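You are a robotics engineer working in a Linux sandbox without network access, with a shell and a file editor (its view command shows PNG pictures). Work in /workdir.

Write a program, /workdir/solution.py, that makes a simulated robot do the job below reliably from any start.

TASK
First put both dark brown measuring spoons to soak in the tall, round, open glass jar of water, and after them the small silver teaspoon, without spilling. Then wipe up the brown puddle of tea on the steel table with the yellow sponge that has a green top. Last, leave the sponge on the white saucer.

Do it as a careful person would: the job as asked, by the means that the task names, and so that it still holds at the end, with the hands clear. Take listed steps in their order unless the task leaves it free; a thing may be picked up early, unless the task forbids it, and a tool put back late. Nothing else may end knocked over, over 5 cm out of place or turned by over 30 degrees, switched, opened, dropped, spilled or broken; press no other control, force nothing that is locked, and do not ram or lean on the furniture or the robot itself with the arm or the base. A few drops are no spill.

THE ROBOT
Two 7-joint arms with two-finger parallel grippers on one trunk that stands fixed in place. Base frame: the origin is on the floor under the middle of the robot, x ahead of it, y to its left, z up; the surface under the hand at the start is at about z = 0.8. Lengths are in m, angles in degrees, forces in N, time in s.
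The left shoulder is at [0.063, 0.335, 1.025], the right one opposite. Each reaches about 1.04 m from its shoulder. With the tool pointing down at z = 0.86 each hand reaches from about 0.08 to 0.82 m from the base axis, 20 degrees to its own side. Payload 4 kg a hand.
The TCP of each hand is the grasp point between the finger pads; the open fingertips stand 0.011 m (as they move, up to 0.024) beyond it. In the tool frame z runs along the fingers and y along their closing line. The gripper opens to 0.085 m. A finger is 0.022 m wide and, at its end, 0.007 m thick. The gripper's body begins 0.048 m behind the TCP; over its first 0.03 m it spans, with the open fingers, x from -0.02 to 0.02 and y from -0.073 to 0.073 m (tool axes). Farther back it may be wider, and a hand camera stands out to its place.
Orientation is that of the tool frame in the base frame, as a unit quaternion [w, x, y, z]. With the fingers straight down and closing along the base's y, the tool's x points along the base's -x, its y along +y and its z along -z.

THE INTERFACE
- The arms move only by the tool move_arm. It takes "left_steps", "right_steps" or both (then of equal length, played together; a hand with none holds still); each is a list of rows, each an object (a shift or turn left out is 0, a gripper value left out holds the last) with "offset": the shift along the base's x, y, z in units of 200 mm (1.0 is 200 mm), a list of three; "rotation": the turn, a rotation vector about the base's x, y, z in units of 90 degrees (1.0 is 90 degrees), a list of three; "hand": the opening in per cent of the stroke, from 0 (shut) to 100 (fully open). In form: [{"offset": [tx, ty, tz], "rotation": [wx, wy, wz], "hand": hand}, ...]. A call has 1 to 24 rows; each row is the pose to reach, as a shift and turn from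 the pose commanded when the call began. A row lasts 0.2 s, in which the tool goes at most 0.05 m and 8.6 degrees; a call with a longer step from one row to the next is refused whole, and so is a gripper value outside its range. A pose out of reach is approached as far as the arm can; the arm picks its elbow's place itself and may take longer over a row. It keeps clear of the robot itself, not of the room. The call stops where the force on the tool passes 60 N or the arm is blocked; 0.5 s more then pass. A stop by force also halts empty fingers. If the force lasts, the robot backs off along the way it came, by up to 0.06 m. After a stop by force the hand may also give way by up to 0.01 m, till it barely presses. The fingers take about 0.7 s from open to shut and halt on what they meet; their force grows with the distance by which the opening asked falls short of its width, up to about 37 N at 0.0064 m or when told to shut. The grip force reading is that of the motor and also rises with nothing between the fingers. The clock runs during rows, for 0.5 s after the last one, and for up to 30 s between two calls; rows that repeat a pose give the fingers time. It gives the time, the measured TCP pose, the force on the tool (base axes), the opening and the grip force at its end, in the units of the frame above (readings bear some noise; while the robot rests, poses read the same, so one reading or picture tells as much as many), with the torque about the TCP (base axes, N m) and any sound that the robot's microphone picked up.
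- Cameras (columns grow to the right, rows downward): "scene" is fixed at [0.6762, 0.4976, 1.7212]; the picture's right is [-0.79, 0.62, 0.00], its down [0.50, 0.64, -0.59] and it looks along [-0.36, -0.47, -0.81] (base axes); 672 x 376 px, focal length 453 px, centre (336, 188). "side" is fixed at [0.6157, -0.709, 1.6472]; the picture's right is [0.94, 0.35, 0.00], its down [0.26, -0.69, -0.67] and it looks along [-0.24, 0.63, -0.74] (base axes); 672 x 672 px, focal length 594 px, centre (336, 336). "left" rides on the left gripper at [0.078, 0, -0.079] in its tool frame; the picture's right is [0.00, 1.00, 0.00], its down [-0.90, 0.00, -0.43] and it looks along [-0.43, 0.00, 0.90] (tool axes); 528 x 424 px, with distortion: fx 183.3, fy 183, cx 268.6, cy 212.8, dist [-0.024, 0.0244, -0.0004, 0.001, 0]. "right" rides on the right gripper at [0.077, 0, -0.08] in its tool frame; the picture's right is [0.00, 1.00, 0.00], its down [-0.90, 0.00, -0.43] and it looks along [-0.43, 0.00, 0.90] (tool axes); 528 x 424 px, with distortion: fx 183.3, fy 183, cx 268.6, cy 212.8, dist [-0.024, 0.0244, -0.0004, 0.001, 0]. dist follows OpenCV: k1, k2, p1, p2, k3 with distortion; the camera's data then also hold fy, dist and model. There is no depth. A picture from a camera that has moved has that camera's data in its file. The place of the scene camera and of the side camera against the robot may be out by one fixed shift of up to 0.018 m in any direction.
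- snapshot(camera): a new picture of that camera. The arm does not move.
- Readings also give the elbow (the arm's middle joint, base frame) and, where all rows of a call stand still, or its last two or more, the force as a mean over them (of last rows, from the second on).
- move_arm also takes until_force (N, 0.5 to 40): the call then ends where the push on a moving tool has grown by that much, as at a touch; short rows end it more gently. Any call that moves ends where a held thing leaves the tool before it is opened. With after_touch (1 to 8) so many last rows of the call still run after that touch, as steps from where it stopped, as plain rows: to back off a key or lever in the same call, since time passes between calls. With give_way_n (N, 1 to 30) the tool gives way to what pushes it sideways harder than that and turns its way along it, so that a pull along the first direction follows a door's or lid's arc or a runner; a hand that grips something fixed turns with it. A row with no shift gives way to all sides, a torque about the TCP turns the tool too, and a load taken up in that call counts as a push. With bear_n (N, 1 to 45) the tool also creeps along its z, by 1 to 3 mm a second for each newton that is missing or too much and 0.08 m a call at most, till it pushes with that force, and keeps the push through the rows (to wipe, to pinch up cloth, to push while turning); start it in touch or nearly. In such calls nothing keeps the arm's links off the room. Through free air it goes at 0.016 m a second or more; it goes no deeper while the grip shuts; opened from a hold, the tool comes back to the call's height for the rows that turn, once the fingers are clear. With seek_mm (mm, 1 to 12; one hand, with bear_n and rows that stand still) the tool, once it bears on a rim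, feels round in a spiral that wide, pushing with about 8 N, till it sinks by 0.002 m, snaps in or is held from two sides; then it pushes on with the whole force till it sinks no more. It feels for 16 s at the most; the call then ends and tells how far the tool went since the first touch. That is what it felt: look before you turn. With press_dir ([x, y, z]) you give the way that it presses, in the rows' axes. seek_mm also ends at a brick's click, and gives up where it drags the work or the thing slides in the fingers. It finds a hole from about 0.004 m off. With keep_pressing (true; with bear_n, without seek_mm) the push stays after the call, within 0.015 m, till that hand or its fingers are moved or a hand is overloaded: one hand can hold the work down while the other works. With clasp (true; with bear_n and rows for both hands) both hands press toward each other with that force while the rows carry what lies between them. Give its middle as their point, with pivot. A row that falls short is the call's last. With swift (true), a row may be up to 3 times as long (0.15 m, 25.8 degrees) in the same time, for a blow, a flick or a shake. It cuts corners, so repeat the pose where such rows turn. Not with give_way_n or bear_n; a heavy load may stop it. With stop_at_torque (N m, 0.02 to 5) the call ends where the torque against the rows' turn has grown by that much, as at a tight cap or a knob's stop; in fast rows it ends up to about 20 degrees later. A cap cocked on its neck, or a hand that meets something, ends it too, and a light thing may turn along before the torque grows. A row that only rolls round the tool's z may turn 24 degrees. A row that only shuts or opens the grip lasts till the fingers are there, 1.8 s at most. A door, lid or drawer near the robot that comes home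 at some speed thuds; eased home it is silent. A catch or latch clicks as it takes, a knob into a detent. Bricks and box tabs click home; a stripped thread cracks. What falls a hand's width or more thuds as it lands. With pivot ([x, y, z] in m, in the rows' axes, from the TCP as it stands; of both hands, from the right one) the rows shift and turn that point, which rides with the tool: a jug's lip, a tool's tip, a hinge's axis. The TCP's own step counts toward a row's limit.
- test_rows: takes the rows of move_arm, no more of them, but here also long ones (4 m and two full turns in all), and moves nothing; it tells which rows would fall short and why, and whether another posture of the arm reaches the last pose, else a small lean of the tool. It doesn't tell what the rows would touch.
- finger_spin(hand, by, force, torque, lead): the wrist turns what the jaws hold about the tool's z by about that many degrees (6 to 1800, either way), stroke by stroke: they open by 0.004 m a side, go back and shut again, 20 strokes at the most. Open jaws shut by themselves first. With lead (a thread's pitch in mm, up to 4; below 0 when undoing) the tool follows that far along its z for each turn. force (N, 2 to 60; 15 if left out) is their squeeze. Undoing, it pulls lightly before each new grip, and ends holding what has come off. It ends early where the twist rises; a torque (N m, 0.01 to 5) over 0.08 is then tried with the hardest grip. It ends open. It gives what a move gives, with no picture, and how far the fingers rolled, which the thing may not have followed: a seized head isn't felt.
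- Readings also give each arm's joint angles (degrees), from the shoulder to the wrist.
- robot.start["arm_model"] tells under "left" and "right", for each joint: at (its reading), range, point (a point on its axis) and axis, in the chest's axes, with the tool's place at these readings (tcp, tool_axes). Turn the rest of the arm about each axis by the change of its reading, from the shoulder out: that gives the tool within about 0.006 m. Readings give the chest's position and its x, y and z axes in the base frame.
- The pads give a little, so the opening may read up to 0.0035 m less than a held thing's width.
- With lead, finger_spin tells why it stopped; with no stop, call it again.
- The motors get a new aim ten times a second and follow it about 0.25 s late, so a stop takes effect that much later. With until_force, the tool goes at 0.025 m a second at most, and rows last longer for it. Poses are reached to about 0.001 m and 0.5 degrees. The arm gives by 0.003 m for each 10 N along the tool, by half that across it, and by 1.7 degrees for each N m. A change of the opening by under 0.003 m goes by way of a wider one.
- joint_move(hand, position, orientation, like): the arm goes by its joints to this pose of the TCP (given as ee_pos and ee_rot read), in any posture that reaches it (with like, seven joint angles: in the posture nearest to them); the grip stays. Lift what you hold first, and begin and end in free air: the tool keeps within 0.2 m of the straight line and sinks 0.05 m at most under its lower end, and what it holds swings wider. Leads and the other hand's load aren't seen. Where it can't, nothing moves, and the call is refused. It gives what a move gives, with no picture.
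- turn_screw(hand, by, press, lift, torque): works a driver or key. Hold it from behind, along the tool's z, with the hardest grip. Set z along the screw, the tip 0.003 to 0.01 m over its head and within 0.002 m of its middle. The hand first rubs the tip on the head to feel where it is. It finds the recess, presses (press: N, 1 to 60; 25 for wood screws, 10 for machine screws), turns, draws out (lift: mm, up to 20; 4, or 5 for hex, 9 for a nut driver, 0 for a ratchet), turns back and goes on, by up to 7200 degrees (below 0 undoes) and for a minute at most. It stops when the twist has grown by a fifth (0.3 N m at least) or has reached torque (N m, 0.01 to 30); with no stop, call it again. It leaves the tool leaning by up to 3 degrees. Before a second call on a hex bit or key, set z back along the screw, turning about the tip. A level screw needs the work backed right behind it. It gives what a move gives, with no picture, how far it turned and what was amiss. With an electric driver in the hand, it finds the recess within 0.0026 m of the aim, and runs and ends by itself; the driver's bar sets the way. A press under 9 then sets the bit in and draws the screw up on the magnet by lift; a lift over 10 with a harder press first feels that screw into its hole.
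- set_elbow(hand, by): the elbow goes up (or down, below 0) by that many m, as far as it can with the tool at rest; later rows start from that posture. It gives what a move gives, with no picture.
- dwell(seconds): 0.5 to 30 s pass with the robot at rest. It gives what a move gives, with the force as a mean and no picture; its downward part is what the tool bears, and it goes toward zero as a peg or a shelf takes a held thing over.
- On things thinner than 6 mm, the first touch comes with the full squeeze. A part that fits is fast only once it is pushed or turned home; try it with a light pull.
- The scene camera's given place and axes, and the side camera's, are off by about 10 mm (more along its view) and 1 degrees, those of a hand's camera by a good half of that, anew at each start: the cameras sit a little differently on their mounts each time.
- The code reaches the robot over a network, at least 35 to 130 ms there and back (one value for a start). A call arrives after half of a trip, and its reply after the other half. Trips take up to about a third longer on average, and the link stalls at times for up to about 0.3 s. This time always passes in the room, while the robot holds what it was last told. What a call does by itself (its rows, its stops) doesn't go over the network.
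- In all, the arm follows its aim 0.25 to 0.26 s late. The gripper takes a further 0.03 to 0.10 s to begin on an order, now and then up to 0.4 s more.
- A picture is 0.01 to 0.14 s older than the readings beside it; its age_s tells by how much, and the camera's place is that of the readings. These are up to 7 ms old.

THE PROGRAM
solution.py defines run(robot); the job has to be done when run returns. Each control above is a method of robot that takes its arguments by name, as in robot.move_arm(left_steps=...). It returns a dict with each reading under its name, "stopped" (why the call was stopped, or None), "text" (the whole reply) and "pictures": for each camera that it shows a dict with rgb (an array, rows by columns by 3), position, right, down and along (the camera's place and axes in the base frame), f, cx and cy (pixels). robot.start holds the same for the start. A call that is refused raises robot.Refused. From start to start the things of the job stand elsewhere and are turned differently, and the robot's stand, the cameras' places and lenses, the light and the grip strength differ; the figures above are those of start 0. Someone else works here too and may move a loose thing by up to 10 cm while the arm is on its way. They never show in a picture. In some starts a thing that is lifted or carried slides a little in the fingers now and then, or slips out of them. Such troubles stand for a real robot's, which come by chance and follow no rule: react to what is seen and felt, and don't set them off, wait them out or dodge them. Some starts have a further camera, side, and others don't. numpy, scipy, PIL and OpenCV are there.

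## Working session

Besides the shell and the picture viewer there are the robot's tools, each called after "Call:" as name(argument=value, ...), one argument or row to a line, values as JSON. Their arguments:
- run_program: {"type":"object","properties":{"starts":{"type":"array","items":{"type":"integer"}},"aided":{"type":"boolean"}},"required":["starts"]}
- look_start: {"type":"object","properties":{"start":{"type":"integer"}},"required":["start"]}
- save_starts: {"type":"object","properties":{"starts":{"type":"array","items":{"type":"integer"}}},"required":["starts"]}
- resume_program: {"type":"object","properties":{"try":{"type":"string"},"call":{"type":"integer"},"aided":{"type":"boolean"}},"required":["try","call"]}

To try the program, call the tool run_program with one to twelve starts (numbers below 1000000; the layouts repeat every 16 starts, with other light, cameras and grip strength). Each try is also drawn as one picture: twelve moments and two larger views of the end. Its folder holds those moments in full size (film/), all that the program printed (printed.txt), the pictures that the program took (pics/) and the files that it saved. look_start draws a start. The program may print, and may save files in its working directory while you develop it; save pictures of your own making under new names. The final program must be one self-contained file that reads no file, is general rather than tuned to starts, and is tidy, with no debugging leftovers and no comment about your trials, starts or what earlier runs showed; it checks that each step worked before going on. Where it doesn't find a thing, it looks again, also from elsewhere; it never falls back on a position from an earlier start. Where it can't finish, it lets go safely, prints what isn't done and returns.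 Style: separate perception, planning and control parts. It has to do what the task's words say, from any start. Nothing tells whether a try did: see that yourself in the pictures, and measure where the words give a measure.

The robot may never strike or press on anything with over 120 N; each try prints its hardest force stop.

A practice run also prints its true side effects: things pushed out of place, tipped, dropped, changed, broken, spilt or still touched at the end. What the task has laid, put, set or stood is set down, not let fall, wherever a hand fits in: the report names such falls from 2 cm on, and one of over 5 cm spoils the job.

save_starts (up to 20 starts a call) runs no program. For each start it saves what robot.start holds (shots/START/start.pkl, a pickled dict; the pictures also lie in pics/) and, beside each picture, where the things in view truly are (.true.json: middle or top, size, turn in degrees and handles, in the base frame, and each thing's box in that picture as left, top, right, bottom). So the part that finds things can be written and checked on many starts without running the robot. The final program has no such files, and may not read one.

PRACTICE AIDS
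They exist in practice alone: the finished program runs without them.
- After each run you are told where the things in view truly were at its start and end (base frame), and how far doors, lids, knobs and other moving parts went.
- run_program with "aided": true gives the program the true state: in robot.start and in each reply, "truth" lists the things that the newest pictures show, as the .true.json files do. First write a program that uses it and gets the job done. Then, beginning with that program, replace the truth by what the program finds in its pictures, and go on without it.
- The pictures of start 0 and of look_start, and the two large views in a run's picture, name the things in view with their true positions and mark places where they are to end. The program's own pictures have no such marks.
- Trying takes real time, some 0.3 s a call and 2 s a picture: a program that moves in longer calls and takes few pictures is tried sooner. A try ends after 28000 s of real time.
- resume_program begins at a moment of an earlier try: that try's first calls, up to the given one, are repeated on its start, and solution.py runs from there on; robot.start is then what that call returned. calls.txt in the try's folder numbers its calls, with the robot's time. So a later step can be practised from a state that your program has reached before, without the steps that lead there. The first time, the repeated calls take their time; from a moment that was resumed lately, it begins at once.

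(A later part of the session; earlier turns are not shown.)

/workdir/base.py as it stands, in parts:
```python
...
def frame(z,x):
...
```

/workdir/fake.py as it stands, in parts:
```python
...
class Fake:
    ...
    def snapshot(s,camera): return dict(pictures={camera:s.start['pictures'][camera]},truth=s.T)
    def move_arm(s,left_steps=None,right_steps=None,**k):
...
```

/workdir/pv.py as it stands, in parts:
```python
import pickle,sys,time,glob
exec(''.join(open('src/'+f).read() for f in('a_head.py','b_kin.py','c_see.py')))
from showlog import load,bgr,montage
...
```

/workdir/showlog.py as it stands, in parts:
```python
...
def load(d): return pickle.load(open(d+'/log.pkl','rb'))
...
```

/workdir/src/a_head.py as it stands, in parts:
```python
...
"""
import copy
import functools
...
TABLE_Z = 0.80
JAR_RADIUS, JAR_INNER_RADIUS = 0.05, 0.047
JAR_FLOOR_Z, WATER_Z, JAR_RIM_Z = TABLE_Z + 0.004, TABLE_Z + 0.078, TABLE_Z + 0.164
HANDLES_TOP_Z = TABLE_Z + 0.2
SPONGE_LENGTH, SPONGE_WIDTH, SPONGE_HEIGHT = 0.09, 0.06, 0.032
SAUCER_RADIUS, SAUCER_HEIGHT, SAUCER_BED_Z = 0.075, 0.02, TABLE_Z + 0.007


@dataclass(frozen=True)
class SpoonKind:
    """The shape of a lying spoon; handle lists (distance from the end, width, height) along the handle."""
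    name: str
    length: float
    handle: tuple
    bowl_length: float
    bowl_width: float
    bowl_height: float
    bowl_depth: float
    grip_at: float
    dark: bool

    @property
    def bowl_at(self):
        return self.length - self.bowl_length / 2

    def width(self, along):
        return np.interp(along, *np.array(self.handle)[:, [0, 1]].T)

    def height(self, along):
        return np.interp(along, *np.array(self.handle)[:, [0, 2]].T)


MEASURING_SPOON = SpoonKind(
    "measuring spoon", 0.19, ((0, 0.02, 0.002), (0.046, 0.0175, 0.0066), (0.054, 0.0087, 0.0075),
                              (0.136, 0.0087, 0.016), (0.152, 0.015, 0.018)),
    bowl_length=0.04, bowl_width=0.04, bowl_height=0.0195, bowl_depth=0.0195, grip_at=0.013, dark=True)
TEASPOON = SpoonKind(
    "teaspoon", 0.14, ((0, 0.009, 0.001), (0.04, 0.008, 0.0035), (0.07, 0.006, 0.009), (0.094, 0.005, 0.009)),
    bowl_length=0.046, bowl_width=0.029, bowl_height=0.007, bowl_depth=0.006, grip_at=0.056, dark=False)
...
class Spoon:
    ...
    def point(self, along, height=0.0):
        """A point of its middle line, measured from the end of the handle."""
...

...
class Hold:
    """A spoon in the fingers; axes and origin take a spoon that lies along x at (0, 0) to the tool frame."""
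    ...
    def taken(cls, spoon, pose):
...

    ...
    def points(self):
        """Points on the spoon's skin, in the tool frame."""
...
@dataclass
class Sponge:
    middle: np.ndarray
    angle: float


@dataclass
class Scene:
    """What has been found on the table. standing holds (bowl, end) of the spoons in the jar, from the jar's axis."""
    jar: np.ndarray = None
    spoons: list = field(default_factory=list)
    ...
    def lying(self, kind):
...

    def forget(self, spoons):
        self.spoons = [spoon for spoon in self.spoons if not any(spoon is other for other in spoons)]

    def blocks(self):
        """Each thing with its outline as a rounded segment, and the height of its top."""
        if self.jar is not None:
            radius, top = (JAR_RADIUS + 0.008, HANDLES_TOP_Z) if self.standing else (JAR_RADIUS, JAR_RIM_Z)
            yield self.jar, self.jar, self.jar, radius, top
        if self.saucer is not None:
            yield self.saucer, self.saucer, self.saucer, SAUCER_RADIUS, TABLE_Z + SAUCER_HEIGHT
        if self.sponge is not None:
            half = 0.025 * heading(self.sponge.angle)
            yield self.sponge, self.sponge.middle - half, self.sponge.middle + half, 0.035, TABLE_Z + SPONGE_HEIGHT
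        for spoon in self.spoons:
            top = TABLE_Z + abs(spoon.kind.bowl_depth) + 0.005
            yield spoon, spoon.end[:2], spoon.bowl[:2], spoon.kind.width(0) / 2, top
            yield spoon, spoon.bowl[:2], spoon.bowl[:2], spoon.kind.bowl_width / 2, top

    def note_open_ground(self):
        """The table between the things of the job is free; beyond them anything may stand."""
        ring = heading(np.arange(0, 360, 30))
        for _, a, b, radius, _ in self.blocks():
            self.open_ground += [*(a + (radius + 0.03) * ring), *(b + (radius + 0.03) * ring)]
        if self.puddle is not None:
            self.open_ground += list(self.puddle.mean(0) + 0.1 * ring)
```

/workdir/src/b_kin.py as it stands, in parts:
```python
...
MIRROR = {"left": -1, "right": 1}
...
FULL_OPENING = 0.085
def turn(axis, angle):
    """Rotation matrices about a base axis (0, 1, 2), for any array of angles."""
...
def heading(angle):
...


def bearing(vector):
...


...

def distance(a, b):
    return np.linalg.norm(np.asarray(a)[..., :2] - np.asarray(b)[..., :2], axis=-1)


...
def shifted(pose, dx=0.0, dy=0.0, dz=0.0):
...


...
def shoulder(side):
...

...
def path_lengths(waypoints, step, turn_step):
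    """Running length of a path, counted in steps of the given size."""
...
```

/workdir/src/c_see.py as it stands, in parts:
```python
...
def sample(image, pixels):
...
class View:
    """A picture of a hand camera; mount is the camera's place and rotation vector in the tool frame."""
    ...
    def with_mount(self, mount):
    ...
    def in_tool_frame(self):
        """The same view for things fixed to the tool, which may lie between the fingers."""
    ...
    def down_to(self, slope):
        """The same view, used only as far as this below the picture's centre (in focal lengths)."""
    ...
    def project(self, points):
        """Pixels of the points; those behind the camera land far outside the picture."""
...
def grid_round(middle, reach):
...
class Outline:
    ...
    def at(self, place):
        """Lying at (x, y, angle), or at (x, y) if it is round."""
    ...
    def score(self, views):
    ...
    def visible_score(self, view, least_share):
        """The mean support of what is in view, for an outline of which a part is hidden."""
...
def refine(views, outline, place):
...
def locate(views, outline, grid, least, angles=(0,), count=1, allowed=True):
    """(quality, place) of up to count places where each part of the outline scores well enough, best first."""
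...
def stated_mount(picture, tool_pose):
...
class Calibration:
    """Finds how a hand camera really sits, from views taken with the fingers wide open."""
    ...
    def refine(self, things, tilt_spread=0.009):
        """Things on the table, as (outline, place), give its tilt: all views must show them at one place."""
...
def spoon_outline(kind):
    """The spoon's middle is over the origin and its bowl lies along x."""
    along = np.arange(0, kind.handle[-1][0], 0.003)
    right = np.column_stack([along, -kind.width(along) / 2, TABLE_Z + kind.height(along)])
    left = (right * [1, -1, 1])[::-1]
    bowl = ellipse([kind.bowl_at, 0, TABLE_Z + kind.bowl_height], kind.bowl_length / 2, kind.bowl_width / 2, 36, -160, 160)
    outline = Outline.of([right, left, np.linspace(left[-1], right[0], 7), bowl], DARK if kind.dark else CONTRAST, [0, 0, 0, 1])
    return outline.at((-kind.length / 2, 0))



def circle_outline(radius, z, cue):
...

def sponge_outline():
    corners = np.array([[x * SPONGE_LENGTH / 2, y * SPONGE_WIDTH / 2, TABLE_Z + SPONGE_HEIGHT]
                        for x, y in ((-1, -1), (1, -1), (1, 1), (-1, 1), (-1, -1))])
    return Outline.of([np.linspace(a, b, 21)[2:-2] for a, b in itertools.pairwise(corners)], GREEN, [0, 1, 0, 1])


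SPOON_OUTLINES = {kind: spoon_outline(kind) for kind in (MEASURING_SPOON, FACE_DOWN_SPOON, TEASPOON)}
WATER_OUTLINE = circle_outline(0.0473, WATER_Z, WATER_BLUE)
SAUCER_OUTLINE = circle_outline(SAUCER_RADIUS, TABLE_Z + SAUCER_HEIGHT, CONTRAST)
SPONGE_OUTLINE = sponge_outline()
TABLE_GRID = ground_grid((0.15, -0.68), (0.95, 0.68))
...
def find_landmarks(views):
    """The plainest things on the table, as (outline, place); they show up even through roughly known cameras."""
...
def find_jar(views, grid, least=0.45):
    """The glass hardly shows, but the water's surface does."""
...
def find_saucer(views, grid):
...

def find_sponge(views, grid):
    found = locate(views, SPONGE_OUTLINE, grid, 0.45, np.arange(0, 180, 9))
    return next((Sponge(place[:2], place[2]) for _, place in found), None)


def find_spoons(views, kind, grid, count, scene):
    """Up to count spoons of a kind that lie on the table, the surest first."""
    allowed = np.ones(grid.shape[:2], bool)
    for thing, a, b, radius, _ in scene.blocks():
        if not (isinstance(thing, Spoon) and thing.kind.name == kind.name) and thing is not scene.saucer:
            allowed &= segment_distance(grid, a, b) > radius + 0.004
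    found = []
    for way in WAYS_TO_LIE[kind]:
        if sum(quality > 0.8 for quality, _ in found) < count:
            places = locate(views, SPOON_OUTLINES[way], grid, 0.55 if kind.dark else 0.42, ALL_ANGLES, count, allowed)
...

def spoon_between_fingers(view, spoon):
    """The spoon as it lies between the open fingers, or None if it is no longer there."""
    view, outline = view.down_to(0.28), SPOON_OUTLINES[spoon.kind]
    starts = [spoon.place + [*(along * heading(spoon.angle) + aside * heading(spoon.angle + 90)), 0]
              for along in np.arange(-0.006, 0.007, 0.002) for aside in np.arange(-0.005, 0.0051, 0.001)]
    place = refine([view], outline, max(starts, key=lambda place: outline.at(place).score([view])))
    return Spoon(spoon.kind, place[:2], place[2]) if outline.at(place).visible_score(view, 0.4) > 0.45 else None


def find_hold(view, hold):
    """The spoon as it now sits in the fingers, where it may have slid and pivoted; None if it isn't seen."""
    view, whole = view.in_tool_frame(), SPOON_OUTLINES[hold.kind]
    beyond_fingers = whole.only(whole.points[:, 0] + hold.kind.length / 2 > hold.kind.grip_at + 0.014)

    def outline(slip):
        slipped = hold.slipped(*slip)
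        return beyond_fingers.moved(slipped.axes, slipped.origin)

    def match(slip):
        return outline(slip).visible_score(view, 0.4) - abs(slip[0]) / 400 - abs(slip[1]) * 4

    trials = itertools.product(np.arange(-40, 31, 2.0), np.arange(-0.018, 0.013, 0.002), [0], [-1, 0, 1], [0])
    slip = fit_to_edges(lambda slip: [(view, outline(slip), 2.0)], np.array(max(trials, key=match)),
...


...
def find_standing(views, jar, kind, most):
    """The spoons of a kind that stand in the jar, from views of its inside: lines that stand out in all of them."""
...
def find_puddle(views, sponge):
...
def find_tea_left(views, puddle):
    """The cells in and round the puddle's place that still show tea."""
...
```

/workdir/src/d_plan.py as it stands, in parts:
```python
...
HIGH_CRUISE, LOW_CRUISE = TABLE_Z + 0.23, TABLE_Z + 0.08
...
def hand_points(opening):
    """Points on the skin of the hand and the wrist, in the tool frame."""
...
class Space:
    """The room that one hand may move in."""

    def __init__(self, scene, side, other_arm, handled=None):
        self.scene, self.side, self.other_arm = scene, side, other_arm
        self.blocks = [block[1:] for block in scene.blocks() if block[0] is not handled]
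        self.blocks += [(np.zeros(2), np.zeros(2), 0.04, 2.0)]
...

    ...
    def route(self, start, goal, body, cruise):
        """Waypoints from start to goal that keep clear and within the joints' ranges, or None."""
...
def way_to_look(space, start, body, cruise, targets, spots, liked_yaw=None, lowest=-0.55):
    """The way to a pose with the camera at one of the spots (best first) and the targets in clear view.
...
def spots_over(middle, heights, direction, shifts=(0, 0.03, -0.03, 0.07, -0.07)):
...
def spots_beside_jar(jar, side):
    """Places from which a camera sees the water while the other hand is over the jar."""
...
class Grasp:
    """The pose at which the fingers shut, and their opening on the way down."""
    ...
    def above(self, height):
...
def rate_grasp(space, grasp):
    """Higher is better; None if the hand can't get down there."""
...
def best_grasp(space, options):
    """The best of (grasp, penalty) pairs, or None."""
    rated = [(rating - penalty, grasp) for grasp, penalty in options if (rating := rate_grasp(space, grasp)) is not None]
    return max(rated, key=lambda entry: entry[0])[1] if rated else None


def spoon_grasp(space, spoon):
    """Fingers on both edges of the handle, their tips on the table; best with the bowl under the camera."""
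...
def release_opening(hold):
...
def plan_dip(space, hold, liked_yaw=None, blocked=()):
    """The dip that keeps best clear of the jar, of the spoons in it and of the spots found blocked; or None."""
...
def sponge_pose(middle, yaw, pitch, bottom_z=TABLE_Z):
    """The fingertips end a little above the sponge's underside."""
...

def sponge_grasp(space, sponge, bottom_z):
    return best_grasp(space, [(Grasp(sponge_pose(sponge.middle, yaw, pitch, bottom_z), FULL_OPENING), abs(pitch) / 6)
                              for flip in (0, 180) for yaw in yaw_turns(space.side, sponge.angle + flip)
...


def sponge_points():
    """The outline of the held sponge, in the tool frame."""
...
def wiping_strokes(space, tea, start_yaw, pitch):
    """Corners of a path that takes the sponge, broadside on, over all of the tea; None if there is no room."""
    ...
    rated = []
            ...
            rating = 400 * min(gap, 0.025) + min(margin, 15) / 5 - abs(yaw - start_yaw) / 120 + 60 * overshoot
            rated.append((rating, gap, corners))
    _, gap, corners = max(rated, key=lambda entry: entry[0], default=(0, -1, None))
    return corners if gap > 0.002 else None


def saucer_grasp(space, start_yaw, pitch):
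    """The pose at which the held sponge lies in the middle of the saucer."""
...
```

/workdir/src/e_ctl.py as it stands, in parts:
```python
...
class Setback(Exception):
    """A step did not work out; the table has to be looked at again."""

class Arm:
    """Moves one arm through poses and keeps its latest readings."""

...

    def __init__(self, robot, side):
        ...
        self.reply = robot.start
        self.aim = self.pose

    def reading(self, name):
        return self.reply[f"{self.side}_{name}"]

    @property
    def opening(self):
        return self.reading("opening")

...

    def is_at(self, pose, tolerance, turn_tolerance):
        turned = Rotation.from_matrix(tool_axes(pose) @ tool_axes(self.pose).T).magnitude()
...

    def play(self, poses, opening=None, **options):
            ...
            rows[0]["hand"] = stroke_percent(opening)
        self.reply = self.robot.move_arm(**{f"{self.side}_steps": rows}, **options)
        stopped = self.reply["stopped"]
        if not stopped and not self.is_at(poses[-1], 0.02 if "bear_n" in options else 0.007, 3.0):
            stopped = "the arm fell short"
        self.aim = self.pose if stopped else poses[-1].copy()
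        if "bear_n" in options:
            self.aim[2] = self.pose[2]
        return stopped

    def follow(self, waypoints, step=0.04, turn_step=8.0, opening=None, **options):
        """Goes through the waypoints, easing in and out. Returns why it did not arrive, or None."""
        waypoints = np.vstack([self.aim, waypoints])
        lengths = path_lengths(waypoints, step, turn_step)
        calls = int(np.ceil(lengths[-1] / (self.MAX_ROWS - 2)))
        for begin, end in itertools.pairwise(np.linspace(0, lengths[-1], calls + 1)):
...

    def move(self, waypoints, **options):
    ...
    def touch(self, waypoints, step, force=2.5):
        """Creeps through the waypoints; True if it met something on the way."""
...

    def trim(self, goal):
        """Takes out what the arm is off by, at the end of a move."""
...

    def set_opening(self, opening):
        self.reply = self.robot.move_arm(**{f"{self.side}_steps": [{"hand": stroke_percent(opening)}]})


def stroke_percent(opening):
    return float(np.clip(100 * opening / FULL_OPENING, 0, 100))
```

```bash
cd /workdir/src; python - <<'E'
import re
def sub(f,a,b,n=1):
    s=open(f).read(); assert s.count(a)>=1,(f,a); open(f,'w').write(s.replace(a,b) if n==0 else s.replace(a,b,n))
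sub('a_head.py','SAUCER_BED_Z = 0.075, 0.02, TABLE_Z + 0.007','SAUCER_BED_Z = 0.075, 0.02, TABLE_Z + 0.01')
sub('a_head.py','''class Sponge:
    middle: np.ndarray
    angle: float
''','''class Sponge:
    middle: np.ndarray
    angle: float
    bottom_z: float

    @property
    def place(self):
        return np.array([*self.middle, self.angle])
''')
sub('a_head.py','''    def forget(self, spoons):
        self.spoons = [spoon for spoon in self.spoons if not any(spoon is other for other in spoons)]
''','''    def update_spoons(self, seen):
        """Each spoon just seen replaces the nearest known one of its kind."""
        for spoon in seen:
            if known := [other for other in self.lying(spoon.kind) if other not in seen]:
                self.spoons.remove(min(known, key=lambda other: distance(other.middle, spoon.middle)))
            self.spoons.append(spoon)
''')
sub('a_head.py','''@dataclass
class Spoon:''','''@dataclass(eq=False)
class Spoon:''')
sub('a_head.py','''            radius, top = (JAR_RADIUS + 0.008, HANDLES_TOP_Z) if self.standing else (JAR_RADIUS, JAR_RIM_Z)
            yield self.jar, self.jar, self.jar, radius, top
''','''            yield self.jar, self.jar, self.jar, JAR_RADIUS + 0.005, HANDLES_TOP_Z
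''')
sub('a_head.py','0.035, TABLE_Z + SPONGE_HEIGHT','0.035, self.sponge.bottom_z + SPONGE_HEIGHT')
# perception
sub('c_see.py','''def sponge_outline():
    corners = np.array([[x * SPONGE_LENGTH / 2, y * SPONGE_WIDTH / 2, TABLE_Z + SPONGE_HEIGHT]''','''def sponge_outline(bottom_z):
    corners = np.array([[x * SPONGE_LENGTH / 2, y * SPONGE_WIDTH / 2, bottom_z + SPONGE_HEIGHT]''')
sub('c_see.py','SPONGE_OUTLINE = sponge_outline()','SPONGE_OUTLINES = {bottom_z: sponge_outline(bottom_z) for bottom_z in (TABLE_Z, SAUCER_BED_Z)}')
sub('c_see.py','''    return outline.at((-kind.length / 2, 0))


''','''    return outline.at((-kind.length / 2, 0))

''')
sub('c_see.py','''def find_sponge(views, grid):
    found = locate(views, SPONGE_OUTLINE, grid, 0.45, np.arange(0, 180, 9))
    return next((Sponge(place[:2], place[2]) for _, place in found), None)
''','''def find_sponge(views, grid):
    found = [(quality, Sponge(place[:2], place[2], bottom_z)) for bottom_z, outline in SPONGE_OUTLINES.items()
             for quality, place in locate(views, outline, grid, 0.45, np.arange(0, 180, 9))]
    return best_of(found)


def sponge_in_fingers(view):
    """True if the sponge's green top runs evenly through the fingers."""
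    view = view.in_tool_frame()
    along = np.arange(-0.07, 0.07, 0.002)
    light = sample(view.light, view.project(np.outer(along, [1, 0, 0]) + [0, 0, -0.004]))
    green = along[light[:, 1] - light[:, 0] > 0.15]
    return len(green) > 30 and abs(green.mean()) < 0.012
''')
i=open('c_see.py').read()
a=i.index('def spoon_between_fingers'); b=i.index('def find_hold')
i=i[:a]+'''def still_there(view, outline, place, reach):
    """True if a thing, of which a part may be hidden, lies within reach of where it was seen."""
    steps = np.linspace(-reach, reach, 9)
    start = max((place + [dx, dy, 0] for dx in steps for dy in steps), key=lambda place: outline.at(place).score([view]))
    place_now = refine([view], outline, start)
    return outline.at(place_now).visible_score(view, 0.3) > 0.45 and distance(place_now, place) < 1.5 * reach


'''+i[b:]
open('c_see.py','w').write(i)
sub('b_kin.py','''def distance(a, b):''','''def best_of(rated):
    """The best of (rating, thing) pairs, or None if there are none."""
    return max(rated, key=lambda entry: entry[0], default=(0, None))[1]


def ring(middle, radius, z):
    return np.array([[*(middle[:2] + radius * heading(angle)), z] for angle in range(0, 360, 30)])


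def distance(a, b):''')
sub('a_head.py','''        ring = heading(np.arange(0, 360, 30))
        for _, a, b, radius, _ in self.blocks():
            self.open_ground += [*(a + (radius + 0.03) * ring), *(b + (radius + 0.03) * ring)]
        if self.puddle is not None:
            self.open_ground += list(self.puddle.mean(0) + 0.1 * ring)
''','''        for _, a, b, radius, _ in self.blocks():
            self.open_ground += [point[:2] for end in (a, b) for point in ring(end, radius + 0.03, TABLE_Z)]
        if self.puddle is not None:
            self.open_ground += [point[:2] for point in ring(self.puddle.mean(0), 0.1, TABLE_Z)]

''')
# planning
sub('d_plan.py','''other_arm, handled=None):''','''other_arm, handled):''')
sub('d_plan.py','''if block[0] is not handled]''','''if all(block[0] is not thing for thing in handled)]''')
sub('d_plan.py','''    rated = [(rating - penalty, grasp) for grasp, penalty in options if (rating := rate_grasp(space, grasp)) is not None]
    return max(rated, key=lambda entry: entry[0])[1] if rated else None
''','''    ratings = [(rate_grasp(space, grasp), penalty, grasp) for grasp, penalty in options]
    return best_of((rating - penalty, grasp) for rating, penalty, grasp in ratings if rating is not None)
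''')
sub('d_plan.py','''    return max(rated, key=lambda entry: entry[0])[1] if rated else None
''','''    return best_of(rated)
''')
sub('d_plan.py','''def sponge_grasp(space, sponge, bottom_z):
    return best_grasp(space, [(Grasp(sponge_pose(sponge.middle, yaw, pitch, bottom_z), FULL_OPENING), abs(pitch) / 6)''','''def sponge_grasp(space, sponge, on_saucer):
    """Across the sponge's width; over the saucer the fingertips stay above its rim."""
    bottom_z = SAUCER_BED_Z + 0.005 if on_saucer else TABLE_Z
    return best_grasp(space, [(Grasp(sponge_pose(sponge.middle, yaw, pitch, bottom_z), FULL_OPENING), abs(pitch) / 6)''')
sub('d_plan.py','''            rated.append((rating, gap, corners))
    _, gap, corners = max(rated, key=lambda entry: entry[0], default=(0, -1, None))
    return corners if gap > 0.002 else None
''','''            if gap > 0.002:
                rated.append((rating, corners))
    return best_of(rated)
''')
# control
sub('e_ctl.py','''class Arm:
''','''@dataclass
class Load:
    """What a hand holds: points on it in the tool frame, and the grasp that took it from the table."""
    points: np.ndarray
    grasp: Grasp


class Arm:
''')
sub('e_ctl.py','''        self.aim = self.pose

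''','''        self.aim = self.pose
        self.mount = stated_mount(robot.start["pictures"][side], self.pose)
        self.load = None

    def view(self):
        return View(self.robot.snapshot(camera=self.side)["pictures"][self.side], self.pose, self.mount)

''')
sub('e_ctl.py','''    def is_at(self''','''    @property
    def body(self):
        """Points on the hand and on what it holds, in the tool frame."""
        return np.vstack([hand_points(self.opening), *([self.load.points] if self.load else [])])

    def is_at(self''')
sub('e_ctl.py','''        self.reply = self.robot.move_arm(**{f"{self.side}_steps": rows}, **options)
        stopped = self.reply["stopped"]
''','''        try:
            self.reply = self.robot.move_arm(**{f"{self.side}_steps": rows}, **options)
        except self.robot.Refused as refusal:
            return str(refusal)
        stopped = self.reply["stopped"]
        if self.load and (self.opening < 0.002 or "left the tool" in (stopped or "")):
            self.load, stopped = None, "what it held slipped out"
''')
sub('e_ctl.py','''    def follow(self, waypoints, step=0.04, turn_step=8.0, opening=None, **options):
        """Goes through the waypoints, easing in and out. Returns why it did not arrive, or None."""
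        waypoints = np.vstack([self.aim, waypoints])
        lengths = path_lengths(waypoints, step, turn_step)
''','''    def follow(self, waypoints, step=None, turn_step=7.5, opening=None, **options):
        """Goes through the waypoints, easing in and out. Returns why it did not arrive, or None."""
        waypoints = np.vstack([self.aim, waypoints])
        lengths = path_lengths(waypoints, step or (0.03 if self.load else 0.04), turn_step)
''')
sub('e_ctl.py','''    def trim(self, goal):''','''    def rise(self, height):
        self.move(shifted(self.aim, dz=height), step=0.015)

    def trim(self, goal):''')
sub('e_ctl.py','''{"hand": stroke_percent(opening)}]})
''','''{"hand": stroke_percent(opening)}]})

    def let_go(self, opening):
        self.load = None
        self.set_opening(opening)
''')
E
cat > f_job.py <<'E'


# ======================================================================================
# The job
# ======================================================================================

SPOONS_TO_SOAK = {MEASURING_SPOON: 2, TEASPOON: 1}
SPONGE_SQUEEZE, WIPING_FORCE = 0.047, 6.0

# Poses (x, y, z, yaw, pitch) from which the hand cameras see the table; the sets are used in turn.
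SURVEYS = (
    {"right": ((0.45, -0.22, 1.12, -60, 0), (0.58, -0.10, 1.10, -180, -10), (0.40, -0.36, 1.10, -180, 0)),
     "left": ((0.45, 0.25, 1.12, 60, 0), (0.60, 0.22, 1.10, 180, -10), (0.36, 0.12, 1.10, 180, 0),
              (0.38, 0.42, 1.10, 180, 0))},
    {"right": ((0.55, -0.36, 1.11, -150, 0), (0.56, -0.02, 1.11, -220, 0), (0.34, -0.12, 1.10, -150, 0)),
     "left": ((0.56, 0.42, 1.11, 150, 0), (0.58, 0.08, 1.11, 220, 0), (0.44, 0.18, 1.10, 270, 0),
              (0.32, 0.28, 1.10, 150, 0))},
)


def needed(thing, trouble):
    if thing is None:
        raise Setback(trouble)
    return thing


class Job:
    """The left hand does the spoons and the right hand the sponge. Each step can be run again after a setback."""

    def __init__(self, robot):
        self.robot = robot
        self.left, self.right = self.arms = Arm(robot, "left"), Arm(robot, "right")
        self.scene = Scene()
        self.soaking = dict.fromkeys(SPOONS_TO_SOAK, 0)
        self.surveys = itertools.cycle(SURVEYS)

    # ---- Getting about ----

    def space(self, arm, *handled):
        return Space(self.scene, arm.side, (self.right if arm is self.left else self.left).line, handled)

    def cruise(self, arm):
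        return LOW_CRUISE if arm is self.right and arm.load else HIGH_CRUISE

    def travel(self, arm, goal, *handled, opening=None):
        way = self.space(arm, *handled).route(arm.aim, goal, arm.body, self.cruise(arm))
        arm.move(needed(way, f"the {arm.side} hand has no free way"), opening=opening)

    def park(self, arm):
        outward = -MIRROR[arm.side]
        goal = np.array([0.36, 0.4 * outward, 1.12, outward * np.clip(outward * arm.aim[3], 60, 270), 0, 0])
        if not arm.is_at(goal, 0.08, 15):
            self.travel(arm, goal)

    def look(self, arm, targets, spots, liked_yaw=None, opening=None):
        """A view of the targets from the first good spot, less what a held thing hides."""
        way = way_to_look(self.space(arm), arm.aim, arm.body, self.cruise(arm), targets, spots, liked_yaw,
                          lowest=-0.33 if arm.load else -0.55)
        arm.move(needed(way, f"the {arm.side} hand has no place to look from"), opening=opening)
        return arm.view().down_to(-0.13) if arm.load else arm.view()

    def look_down_on(self, arm, middle, radius, heights=(0.24, 0.3), **options):
        outward = bearing(middle - shoulder(arm.side)[:2])
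        return self.look(arm, ring(middle, radius, TABLE_Z), spots_over(middle, heights, outward), **options)

    # ---- Finding the things ----

    def sweep(self):
        """Views of the whole table, for each arm."""
        views = {arm: [] for arm in self.arms}
        survey = next(self.surveys)
        for arm in (self.right, self.left):
            for pose in np.pad(survey[arm.side], ((0, 0), (0, 1))):
                if way := self.space(arm).route(arm.aim, pose, hand_points(FULL_OPENING), HIGH_CRUISE):
                    arm.move(way, opening=FULL_OPENING)
                    views[arm].append(arm.view())
            self.park(arm)
        return views

    def get_bearings(self):
        """The first look at the table, which also calibrates the hand cameras."""
        first = {arm: View(self.robot.start["pictures"][arm.side], arm.pose, arm.mount) for arm in self.arms}
        calibrations = {arm: Calibration([first[arm], *views]) for arm, views in self.sweep().items()}

        def all_views():
            return [view.with_mount(camera.mount) for camera in calibrations.values() for view in camera.views]

        landmarks = find_landmarks(all_views())
        for arm, camera in calibrations.items():
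            camera.refine(landmarks)
            arm.mount = camera.mount
        self.find_things(all_views())

    def find_things(self, views):
        scene = self.scene
        for name, find in (("jar", find_jar), ("saucer", find_saucer), ("sponge", find_sponge)):
            if (found := find(views, TABLE_GRID)) is not None:
                setattr(scene, name, found)
        scene.spoons = []
        for kind, count in SPOONS_TO_SOAK.items():
            if count > self.soaking[kind]:
                scene.spoons += find_spoons(views, kind, TABLE_GRID, count - self.soaking[kind], scene)
        if scene.puddle is None:
            scene.puddle = find_puddle(views, scene.sponge)
        scene.note_open_ground()

    def look_into_jar(self):
        """Two views from over the jar, which tell where it is and how the measuring spoons stand in it."""
        scene, jar = self.scene, needed(self.scene.jar, "the jar is not found")
        outward = bearing(jar - shoulder("left")[:2])
        views = [self.look(self.left, np.vstack([ring(jar, JAR_RADIUS, TABLE_Z), [[*jar, JAR_RIM_Z]]]),
                           spots_over(jar + aside * heading(outward + 90), (0.37, 0.41), outward), liked_yaw=180)
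                 for aside in (0.04, -0.04)]
        scene.jar = needed(find_jar(views, grid_round(jar, 0.17)), "the jar is not where it was")
        scene.standing = find_standing(views, scene.jar, MEASURING_SPOON, SPOONS_TO_SOAK[MEASURING_SPOON])
        return views

    # ---- The spoons ----

    def soak(self, kind, count):
        """Sees to it that count spoons of this kind soak in the jar."""
        if len(self.scene.lying(kind)) < SPOONS_TO_SOAK[kind] - self.soaking[kind]:
            self.soaking[kind] = max(self.soaking[kind], self.count_in_jar(kind, self.look_into_jar()))
        if self.soaking[kind] >= count:
            return
        needed(self.scene.jar, "the jar is not found")
        self.dip_spoon(self.pick_spoon(kind))
        self.park(self.right)
        views = self.look_into_jar()
        if self.count_in_jar(kind, views) < count and self.lies_beside_jar(kind, views):
            raise Setback(f"the {kind.name} did not stay in the jar")
        self.soaking[kind] = count

    def count_in_jar(self, kind, views):
        return len(self.scene.standing if kind.dark else find_standing(views, self.scene.jar, kind, 1))

    def lies_beside_jar(self, kind, views):
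        known = self.scene.lying(kind)
        seen = find_spoons(views, kind, grid_round(self.scene.jar, 0.24), len(known) + 1, self.scene)
        return any(all(distance(spoon.middle, other.middle) > 0.02 for other in known) for spoon in seen)

    def pick_spoon(self, kind):
        arm, scene = self.left, self.scene
        spoon = needed(best_of((spoon.middle[1], spoon) for spoon in scene.lying(kind)), f"no {kind.name} is found")
        for _ in range(3):
            view = self.look(arm, [spoon.point(0), spoon.point(kind.length)], spots_over(spoon.middle, (0.24, 0.3), spoon.angle),
                             liked_yaw=(spoon.angle + 180) % 360)
            seen = find_spoons([view], kind, grid_round(spoon.middle, 0.22), len(scene.lying(kind)), scene)
            spoon = needed(best_of((-distance(other.middle, spoon.middle), other) for other in seen),
                           f"the {kind.name} is not where it was")
            scene.update_spoons(seen)
            grasp = needed(spoon_grasp(self.space(arm, spoon), spoon), f"the hand can't get at the {kind.name}")
            if self.straddle(spoon, grasp):
                return self.pinch(spoon, grasp)
            arm.rise(0.05)
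        raise Setback(f"the fingers don't get round the {kind.name}")

    def straddle(self, spoon, grasp):
        """Brings the fingertips down to the table; True if the spoon's handle lies between them."""
        arm = self.left
        self.travel(arm, grasp.above(0.04), spoon, opening=grasp.opening)
        arm.trim(grasp.above(0.04))
        if arm.touch(grasp.above(0.005), 0.005):
            return False
        arm.touch(grasp.above(-0.005), 0.001)
        return (arm.pose[2] < grasp.pose[2] + 0.002
                and still_there(arm.view().down_to(0.28), SPOON_OUTLINES[spoon.kind], spoon.place, 0.004))

    def pinch(self, spoon, grasp):
        arm, kind = self.left, spoon.kind
        arm.move(shifted(arm.aim, dz=0.0012), step=0.002)
        arm.set_opening(0)
        if abs(arm.opening - kind.width(kind.grip_at)) > 0.004:
            arm.set_opening(grasp.opening)
            raise Setback(f"the fingers missed the {kind.name}")
        hold = Hold.taken(spoon, grasp.pose)
        arm.load = Load(hold.points(), grasp)
        self.scene.spoons.remove(spoon)
        arm.rise(0.05)
        return hold

    def jar_has_moved(self):
        """The right camera looks at the jar, which the left one can't see while it holds a spoon over it."""
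        jar = self.scene.jar
        view = self.look(self.right, ring(jar, 0.08, WATER_Z), spots_beside_jar(jar, "right"))
        if still_there(view, WATER_OUTLINE, np.append(jar, 0), 0.004):
            return False
        self.scene.jar = needed(find_jar([view], grid_round(jar, 0.17), least=0.25), "the jar is not where it was")
        return distance(jar, self.scene.jar) > 0.005

    def dip_spoon(self, hold):
        """Lowers the spoon into the jar, bowl first and as far as the hand fits, and lets go there."""
        arm, yaw, blocked = self.left, None, []
        for _ in range(8):
            dip = needed(plan_dip(self.space(arm, self.scene.jar), hold, yaw, blocked), "the spoon has no way into the jar")
            yaw = dip.release[3]
            self.travel(arm, dip.over)
            arm.trim(dip.over)
            jar_moved = self.jar_has_moved()
            planned, hold = hold, needed(find_hold(arm.view(), hold), "the spoon is not seen in the fingers")
            arm.load.points = hold.points()
            if jar_moved or np.linalg.norm(hold.bowl - planned.bowl) > 0.003:
                continue
            arm.touch(dip.release, 0.005)
            short = arm.pose[2] - dip.release[2]
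            if short > 0.01 and dip.bowl_z + short > WATER_Z - 0.015:
                blocked.append(dip.spot)
            elif not self.jar_has_moved():
                arm.let_go(release_opening(hold))
                arm.rise(0.08)
                return
            arm.move(dip.over, step=0.015)
        raise Setback("the spoon does not go down into the jar")

    # ---- The sponge ----

    def pick_sponge(self):
        arm, scene = self.right, self.scene
        self.park(self.left)
        sponge = needed(scene.sponge, "the sponge is not found")
        for _ in range(3):
            view = self.look_down_on(arm, sponge.middle, 0.055, opening=FULL_OPENING)
            sponge = scene.sponge = needed(find_sponge([view], grid_round(sponge.middle, 0.19)), "the sponge is not where it was")
            on_saucer = scene.saucer is not None and distance(sponge.middle, scene.saucer) < SAUCER_RADIUS + 0.02
            handled = (sponge, scene.saucer) if on_saucer else (sponge,)
            grasp = needed(sponge_grasp(self.space(arm, *handled), sponge, on_saucer), "the hand can't get at the sponge")
            self.travel(arm, grasp.above(0.045), *handled)
            if (still_there(arm.view().down_to(0.4), SPONGE_OUTLINES[sponge.bottom_z], sponge.place, 0.004)
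                    and not arm.touch(grasp.pose, 0.005)):
                arm.set_opening(SPONGE_SQUEEZE)
                arm.load, scene.sponge = Load(sponge_points(), grasp), None
                arm.rise(0.04)
                return self.check_sponge_held()
            arm.move(grasp.above(0.06), step=0.015)
        raise Setback("the fingers don't get round the sponge")

    def check_sponge_held(self):
        if not sponge_in_fingers(self.right.view()):
            raise Setback("the sponge does not sit well in the fingers")

    def wipe_up(self):
        arm = self.right
        tea = puddle = needed(self.scene.puddle, "the puddle is not found")
        if not arm.load:
            self.pick_sponge()
        for _ in range(4):
            strokes = needed(wiping_strokes(self.space(arm), tea, arm.aim[3], arm.load.grasp.pose[4]),
                             "there is no room to wipe")
            self.travel(arm, shifted(strokes[0], dz=0.035))
            if not arm.touch(shifted(strokes[0], dz=-0.006), 0.003):
                raise Setback("the sponge did not meet the table")
            arm.move(at_height_of(strokes[1:], arm.aim), step=0.01, bear_n=WIPING_FORCE)
            arm.rise(0.05)
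            self.check_sponge_held()
            middle = puddle.mean(0)
            views = [self.look_down_on(arm, middle + aside, 0.05) for aside in ([0.02, 0.02], [-0.02, -0.02])]
            tea = find_tea_left(views, puddle)
            if not len(tea):
                return
        raise Setback("tea is still left on the table")

    def leave_sponge_on_saucer(self):
        arm, scene = self.right, self.scene
        needed(scene.saucer, "the saucer is not found")
        if not arm.load:
            self.pick_sponge()
        for _ in range(3):
            view = self.look_down_on(arm, scene.saucer, SAUCER_RADIUS)
            scene.saucer = needed(find_saucer([view], grid_round(scene.saucer, 0.2)), "the saucer is not where it was")
            grasp = needed(saucer_grasp(self.space(arm, scene.saucer), arm.aim[3], arm.load.grasp.pose[4]),
                           "the hand can't get over the saucer")
            self.travel(arm, grasp.above(0.045), scene.saucer)
            if still_there(arm.view().down_to(-0.13), SAUCER_OUTLINE, np.append(scene.saucer, 0), 0.006):
                self.set_down(arm, grasp)
                return self.check_sponge_on_saucer()
        raise Setback("the saucer is not under the sponge")

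    def check_sponge_on_saucer(self):
        scene = self.scene
        views, grid = [self.look_down_on(self.right, scene.saucer, SAUCER_RADIUS)], grid_round(scene.saucer, 0.2)
        scene.sponge = needed(find_sponge(views, grid), "the sponge is not seen on the saucer")
        scene.saucer = needed(find_saucer(views, grid), "the saucer is not where it was")
        if distance(scene.sponge.middle, scene.saucer) > 0.022:
            raise Setback("the sponge is off the saucer's middle")

    # ---- Setting down, and starting over ----

    def set_down(self, arm, grasp):
        """Lowers what the hand holds till it rests, and only then opens."""
        arm.touch(grasp.above(-0.015), 0.003, force=2.0)
        arm.move(shifted(arm.aim, dz=0.0012), step=0.002)
        arm.let_go(grasp.opening)
        arm.rise(0.06)

    def clear_hands(self):
        """Puts back what a hand holds, and takes both hands away from the table."""
        for arm in (self.right, self.left):
            with contextlib.suppress(Setback):
                if arm.aim[2] < HANDLES_TOP_Z + 0.1:
                    arm.rise(0.04)
                if arm.load:
                    self.travel(arm, arm.load.grasp.above(0.05))
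                    self.set_down(arm, arm.load.grasp)
            with contextlib.suppress(Setback):
                self.park(arm)

    def persist(self, step, tries=5):
        """Runs a step; after a setback it looks the table over and runs it again. True once it has worked."""
        for attempt in range(tries):
            try:
                if attempt:
                    self.clear_hands()
                    self.find_things([view for views in self.sweep().values() for view in views])
                step()
                return True
            except Setback as setback:
                print(f"Setback: {setback}.")
        return False


def run(robot):
    job = Job(robot)
    steps = [("find the things", job.get_bearings),
             ("put a measuring spoon to soak", lambda: job.soak(MEASURING_SPOON, 1)),
             ("put the other measuring spoon to soak", lambda: job.soak(MEASURING_SPOON, 2)),
             ("put the teaspoon to soak", lambda: job.soak(TEASPOON, 1)),
             ("wipe up the tea", job.wipe_up),
             ("leave the sponge on the saucer", job.leave_sponge_on_saucer)]
    while steps and job.persist(steps[0][1]):
        steps.pop(0)
    job.clear_hands()
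    print("Not done: " + "; ".join(name for name, _ in steps) + "." if steps else "The job is done.")
E
sed -i 's/arm.move(at_height_of(strokes\[1:\], arm.aim), step=0.01/arm.move(shifted(strokes[1:], dz=arm.aim[2] - strokes[0, 2]), step=0.01/' f_job.py
sed -i 's/^import copy$/import contextlib\nimport copy/' a_head.py
cat > x_spy.py <<'E'


import pickle,time,traceback,sys
LOG=[];OUT=open('dbg.txt','w')
np.set_printoptions(precision=4,suppress=True,linewidth=250)
def D(*a): print(*a,file=OUT,flush=True)
def chain():
    f=sys._getframe(2); n=[]
    while f:
        if isinstance(f.f_locals.get('self'),Job) and not f.f_code.co_name.startswith('<'): n.append(f.f_code.co_name)
        f=f.f_back
    return [x for x in n if x not in('look','look_down_on','travel','persist')] or ['-']
class Spy:
    def __init__(s,robot):
        s.r=robot; s.start=robot.start; s.Refused=robot.Refused; s.last=robot.start
        for c,p in s.start['pictures'].items(): s.keep(c,'start',p,s.start)
    def keep(s,c,tag,pic,r):
        T=r.get('truth'); T=T['things'] if isinstance(T,dict) else T
        LOG.append(dict(cam=c,tag=tag,pic=pic,truth=T,read={a:v for a,v in s.last.items() if a not in('pictures','text','truth')},
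            mount={a.side:a.mount for a in JOB[0].arms} if JOB else None,scene=plain(JOB[0].scene) if JOB else None))
        if T and tag not in('start','sweep'): D('    truth',[(t['name'][:5],t['centre'],t.get('yaw'),t.get('tilt')) for t in T if any(n in t['name'] for n in('spoon','jar','sponge','saucer'))])
    def __getattr__(s,n):
        def f(**k):
            r=getattr(s.r,n)(**k); tag=chain()[0]
            if n=='snapshot':
                D(f"  pic {len(LOG)} {k['camera']} {tag}"); s.keep(k['camera'],tag,r['pictures'][k['camera']],r)
            else:
                s.last=r; h='left' if 'left_steps' in k or k.get('hand')=='left' else 'right'
                D(f"  {r['time']:6.1f} {tag[:14]:14} {h[0]} {len(k.get(h+'_steps',[])):2} {''.join(x[0].upper() for x in k if 'steps' not in x):1} p{r[h+'_ee_pos']} q{[round(x) for x in r[h+'_joint angles']]} F{r[h+'_force']} w{r[h+'_opening']} g{r[h+'_grasp_force']} {(r['stopped'] or '')[:80]} {r.get('sound','')}")
            return r
        return f
def plain(x):
    if isinstance(x,SpoonKind): return x.name+('' if x.bowl_depth>0 else ' down')
    if isinstance(x,Hold): return dict(kind=plain(x.kind),axes=x.axes,origin=x.origin)
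    if hasattr(x,'__dataclass_fields__'): return {k:plain(getattr(x,k)) for k in x.__dataclass_fields__}
    if isinstance(x,(list,tuple)): return [plain(v) for v in x]
    return x
def brief(x):
    if isinstance(x,Spoon): return f'{plain(x.kind)}{x.place}'
    if isinstance(x,Hold): return f'hold bowl{x.bowl} end{x.end} ang {x.angle:.1f}'
    if isinstance(x,(list,tuple)): return '['+', '.join(brief(v) for v in x)+']'
    if isinstance(x,np.ndarray) and x.size>40: return f'{x.shape} mean {x.mean(0)}'
    if isinstance(x,Outline): return 'outline'
    if isinstance(x,float): return f'{x:.3f}'
    return ' '.join(str(x).split())
def traced(name):
    g=globals()[name]
    def f(*a,**k):
        t=time.process_time(); r=g(*a,**k); D(f'    {name} {brief(r)} ({time.process_time()-t:.1f}s)')
        if name=='find_hold' and LOG: LOG[-1]['hold']=plain(a[1])
        return r
    globals()[name]=f
for _n in [n for n in list(globals()) if n.startswith('find_')]+'locate still_there sponge_in_fingers plan_dip spoon_grasp sponge_grasp saucer_grasp wiping_strokes'.split(): traced(_n)
JOB=[]
_init=Job.__init__
def _j(s,robot): _init(s,robot); JOB[:]=[s]
Job.__init__=_j
_si=Setback.__init__
def _s(s,*a): _si(s,*a); D('SETBACK',*a)
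Setback.__init__=_s
_run=run
def run(robot):
    LOG.clear(); JOB.clear(); spy=Spy(robot)
    try: _run(spy)
    except Exception: D(traceback.format_exc()); print('EXC',traceback.format_exc()[-400:])
    print('t',spy.last['time'])
    pickle.dump(LOG,open('log.pkl','wb'))
E
cat > ../mk.sh <<'E'
#!/bin/sh
cd /workdir/src && cat a_head.py b_kin.py c_see.py d_plan.py e_ctl.py f_job.py $1 > ../solution.py && python -c "import ast;ast.parse(open('/workdir/solution.py').read())"
E
chmod +x ../mk.sh; ../mk.sh x_spy.py; wc -l ../solution.py; python -m pyflakes ../solution.py 2>&1 | head
```

```text
1663 ../solution.py
python3.13: No module named pyflakes
```

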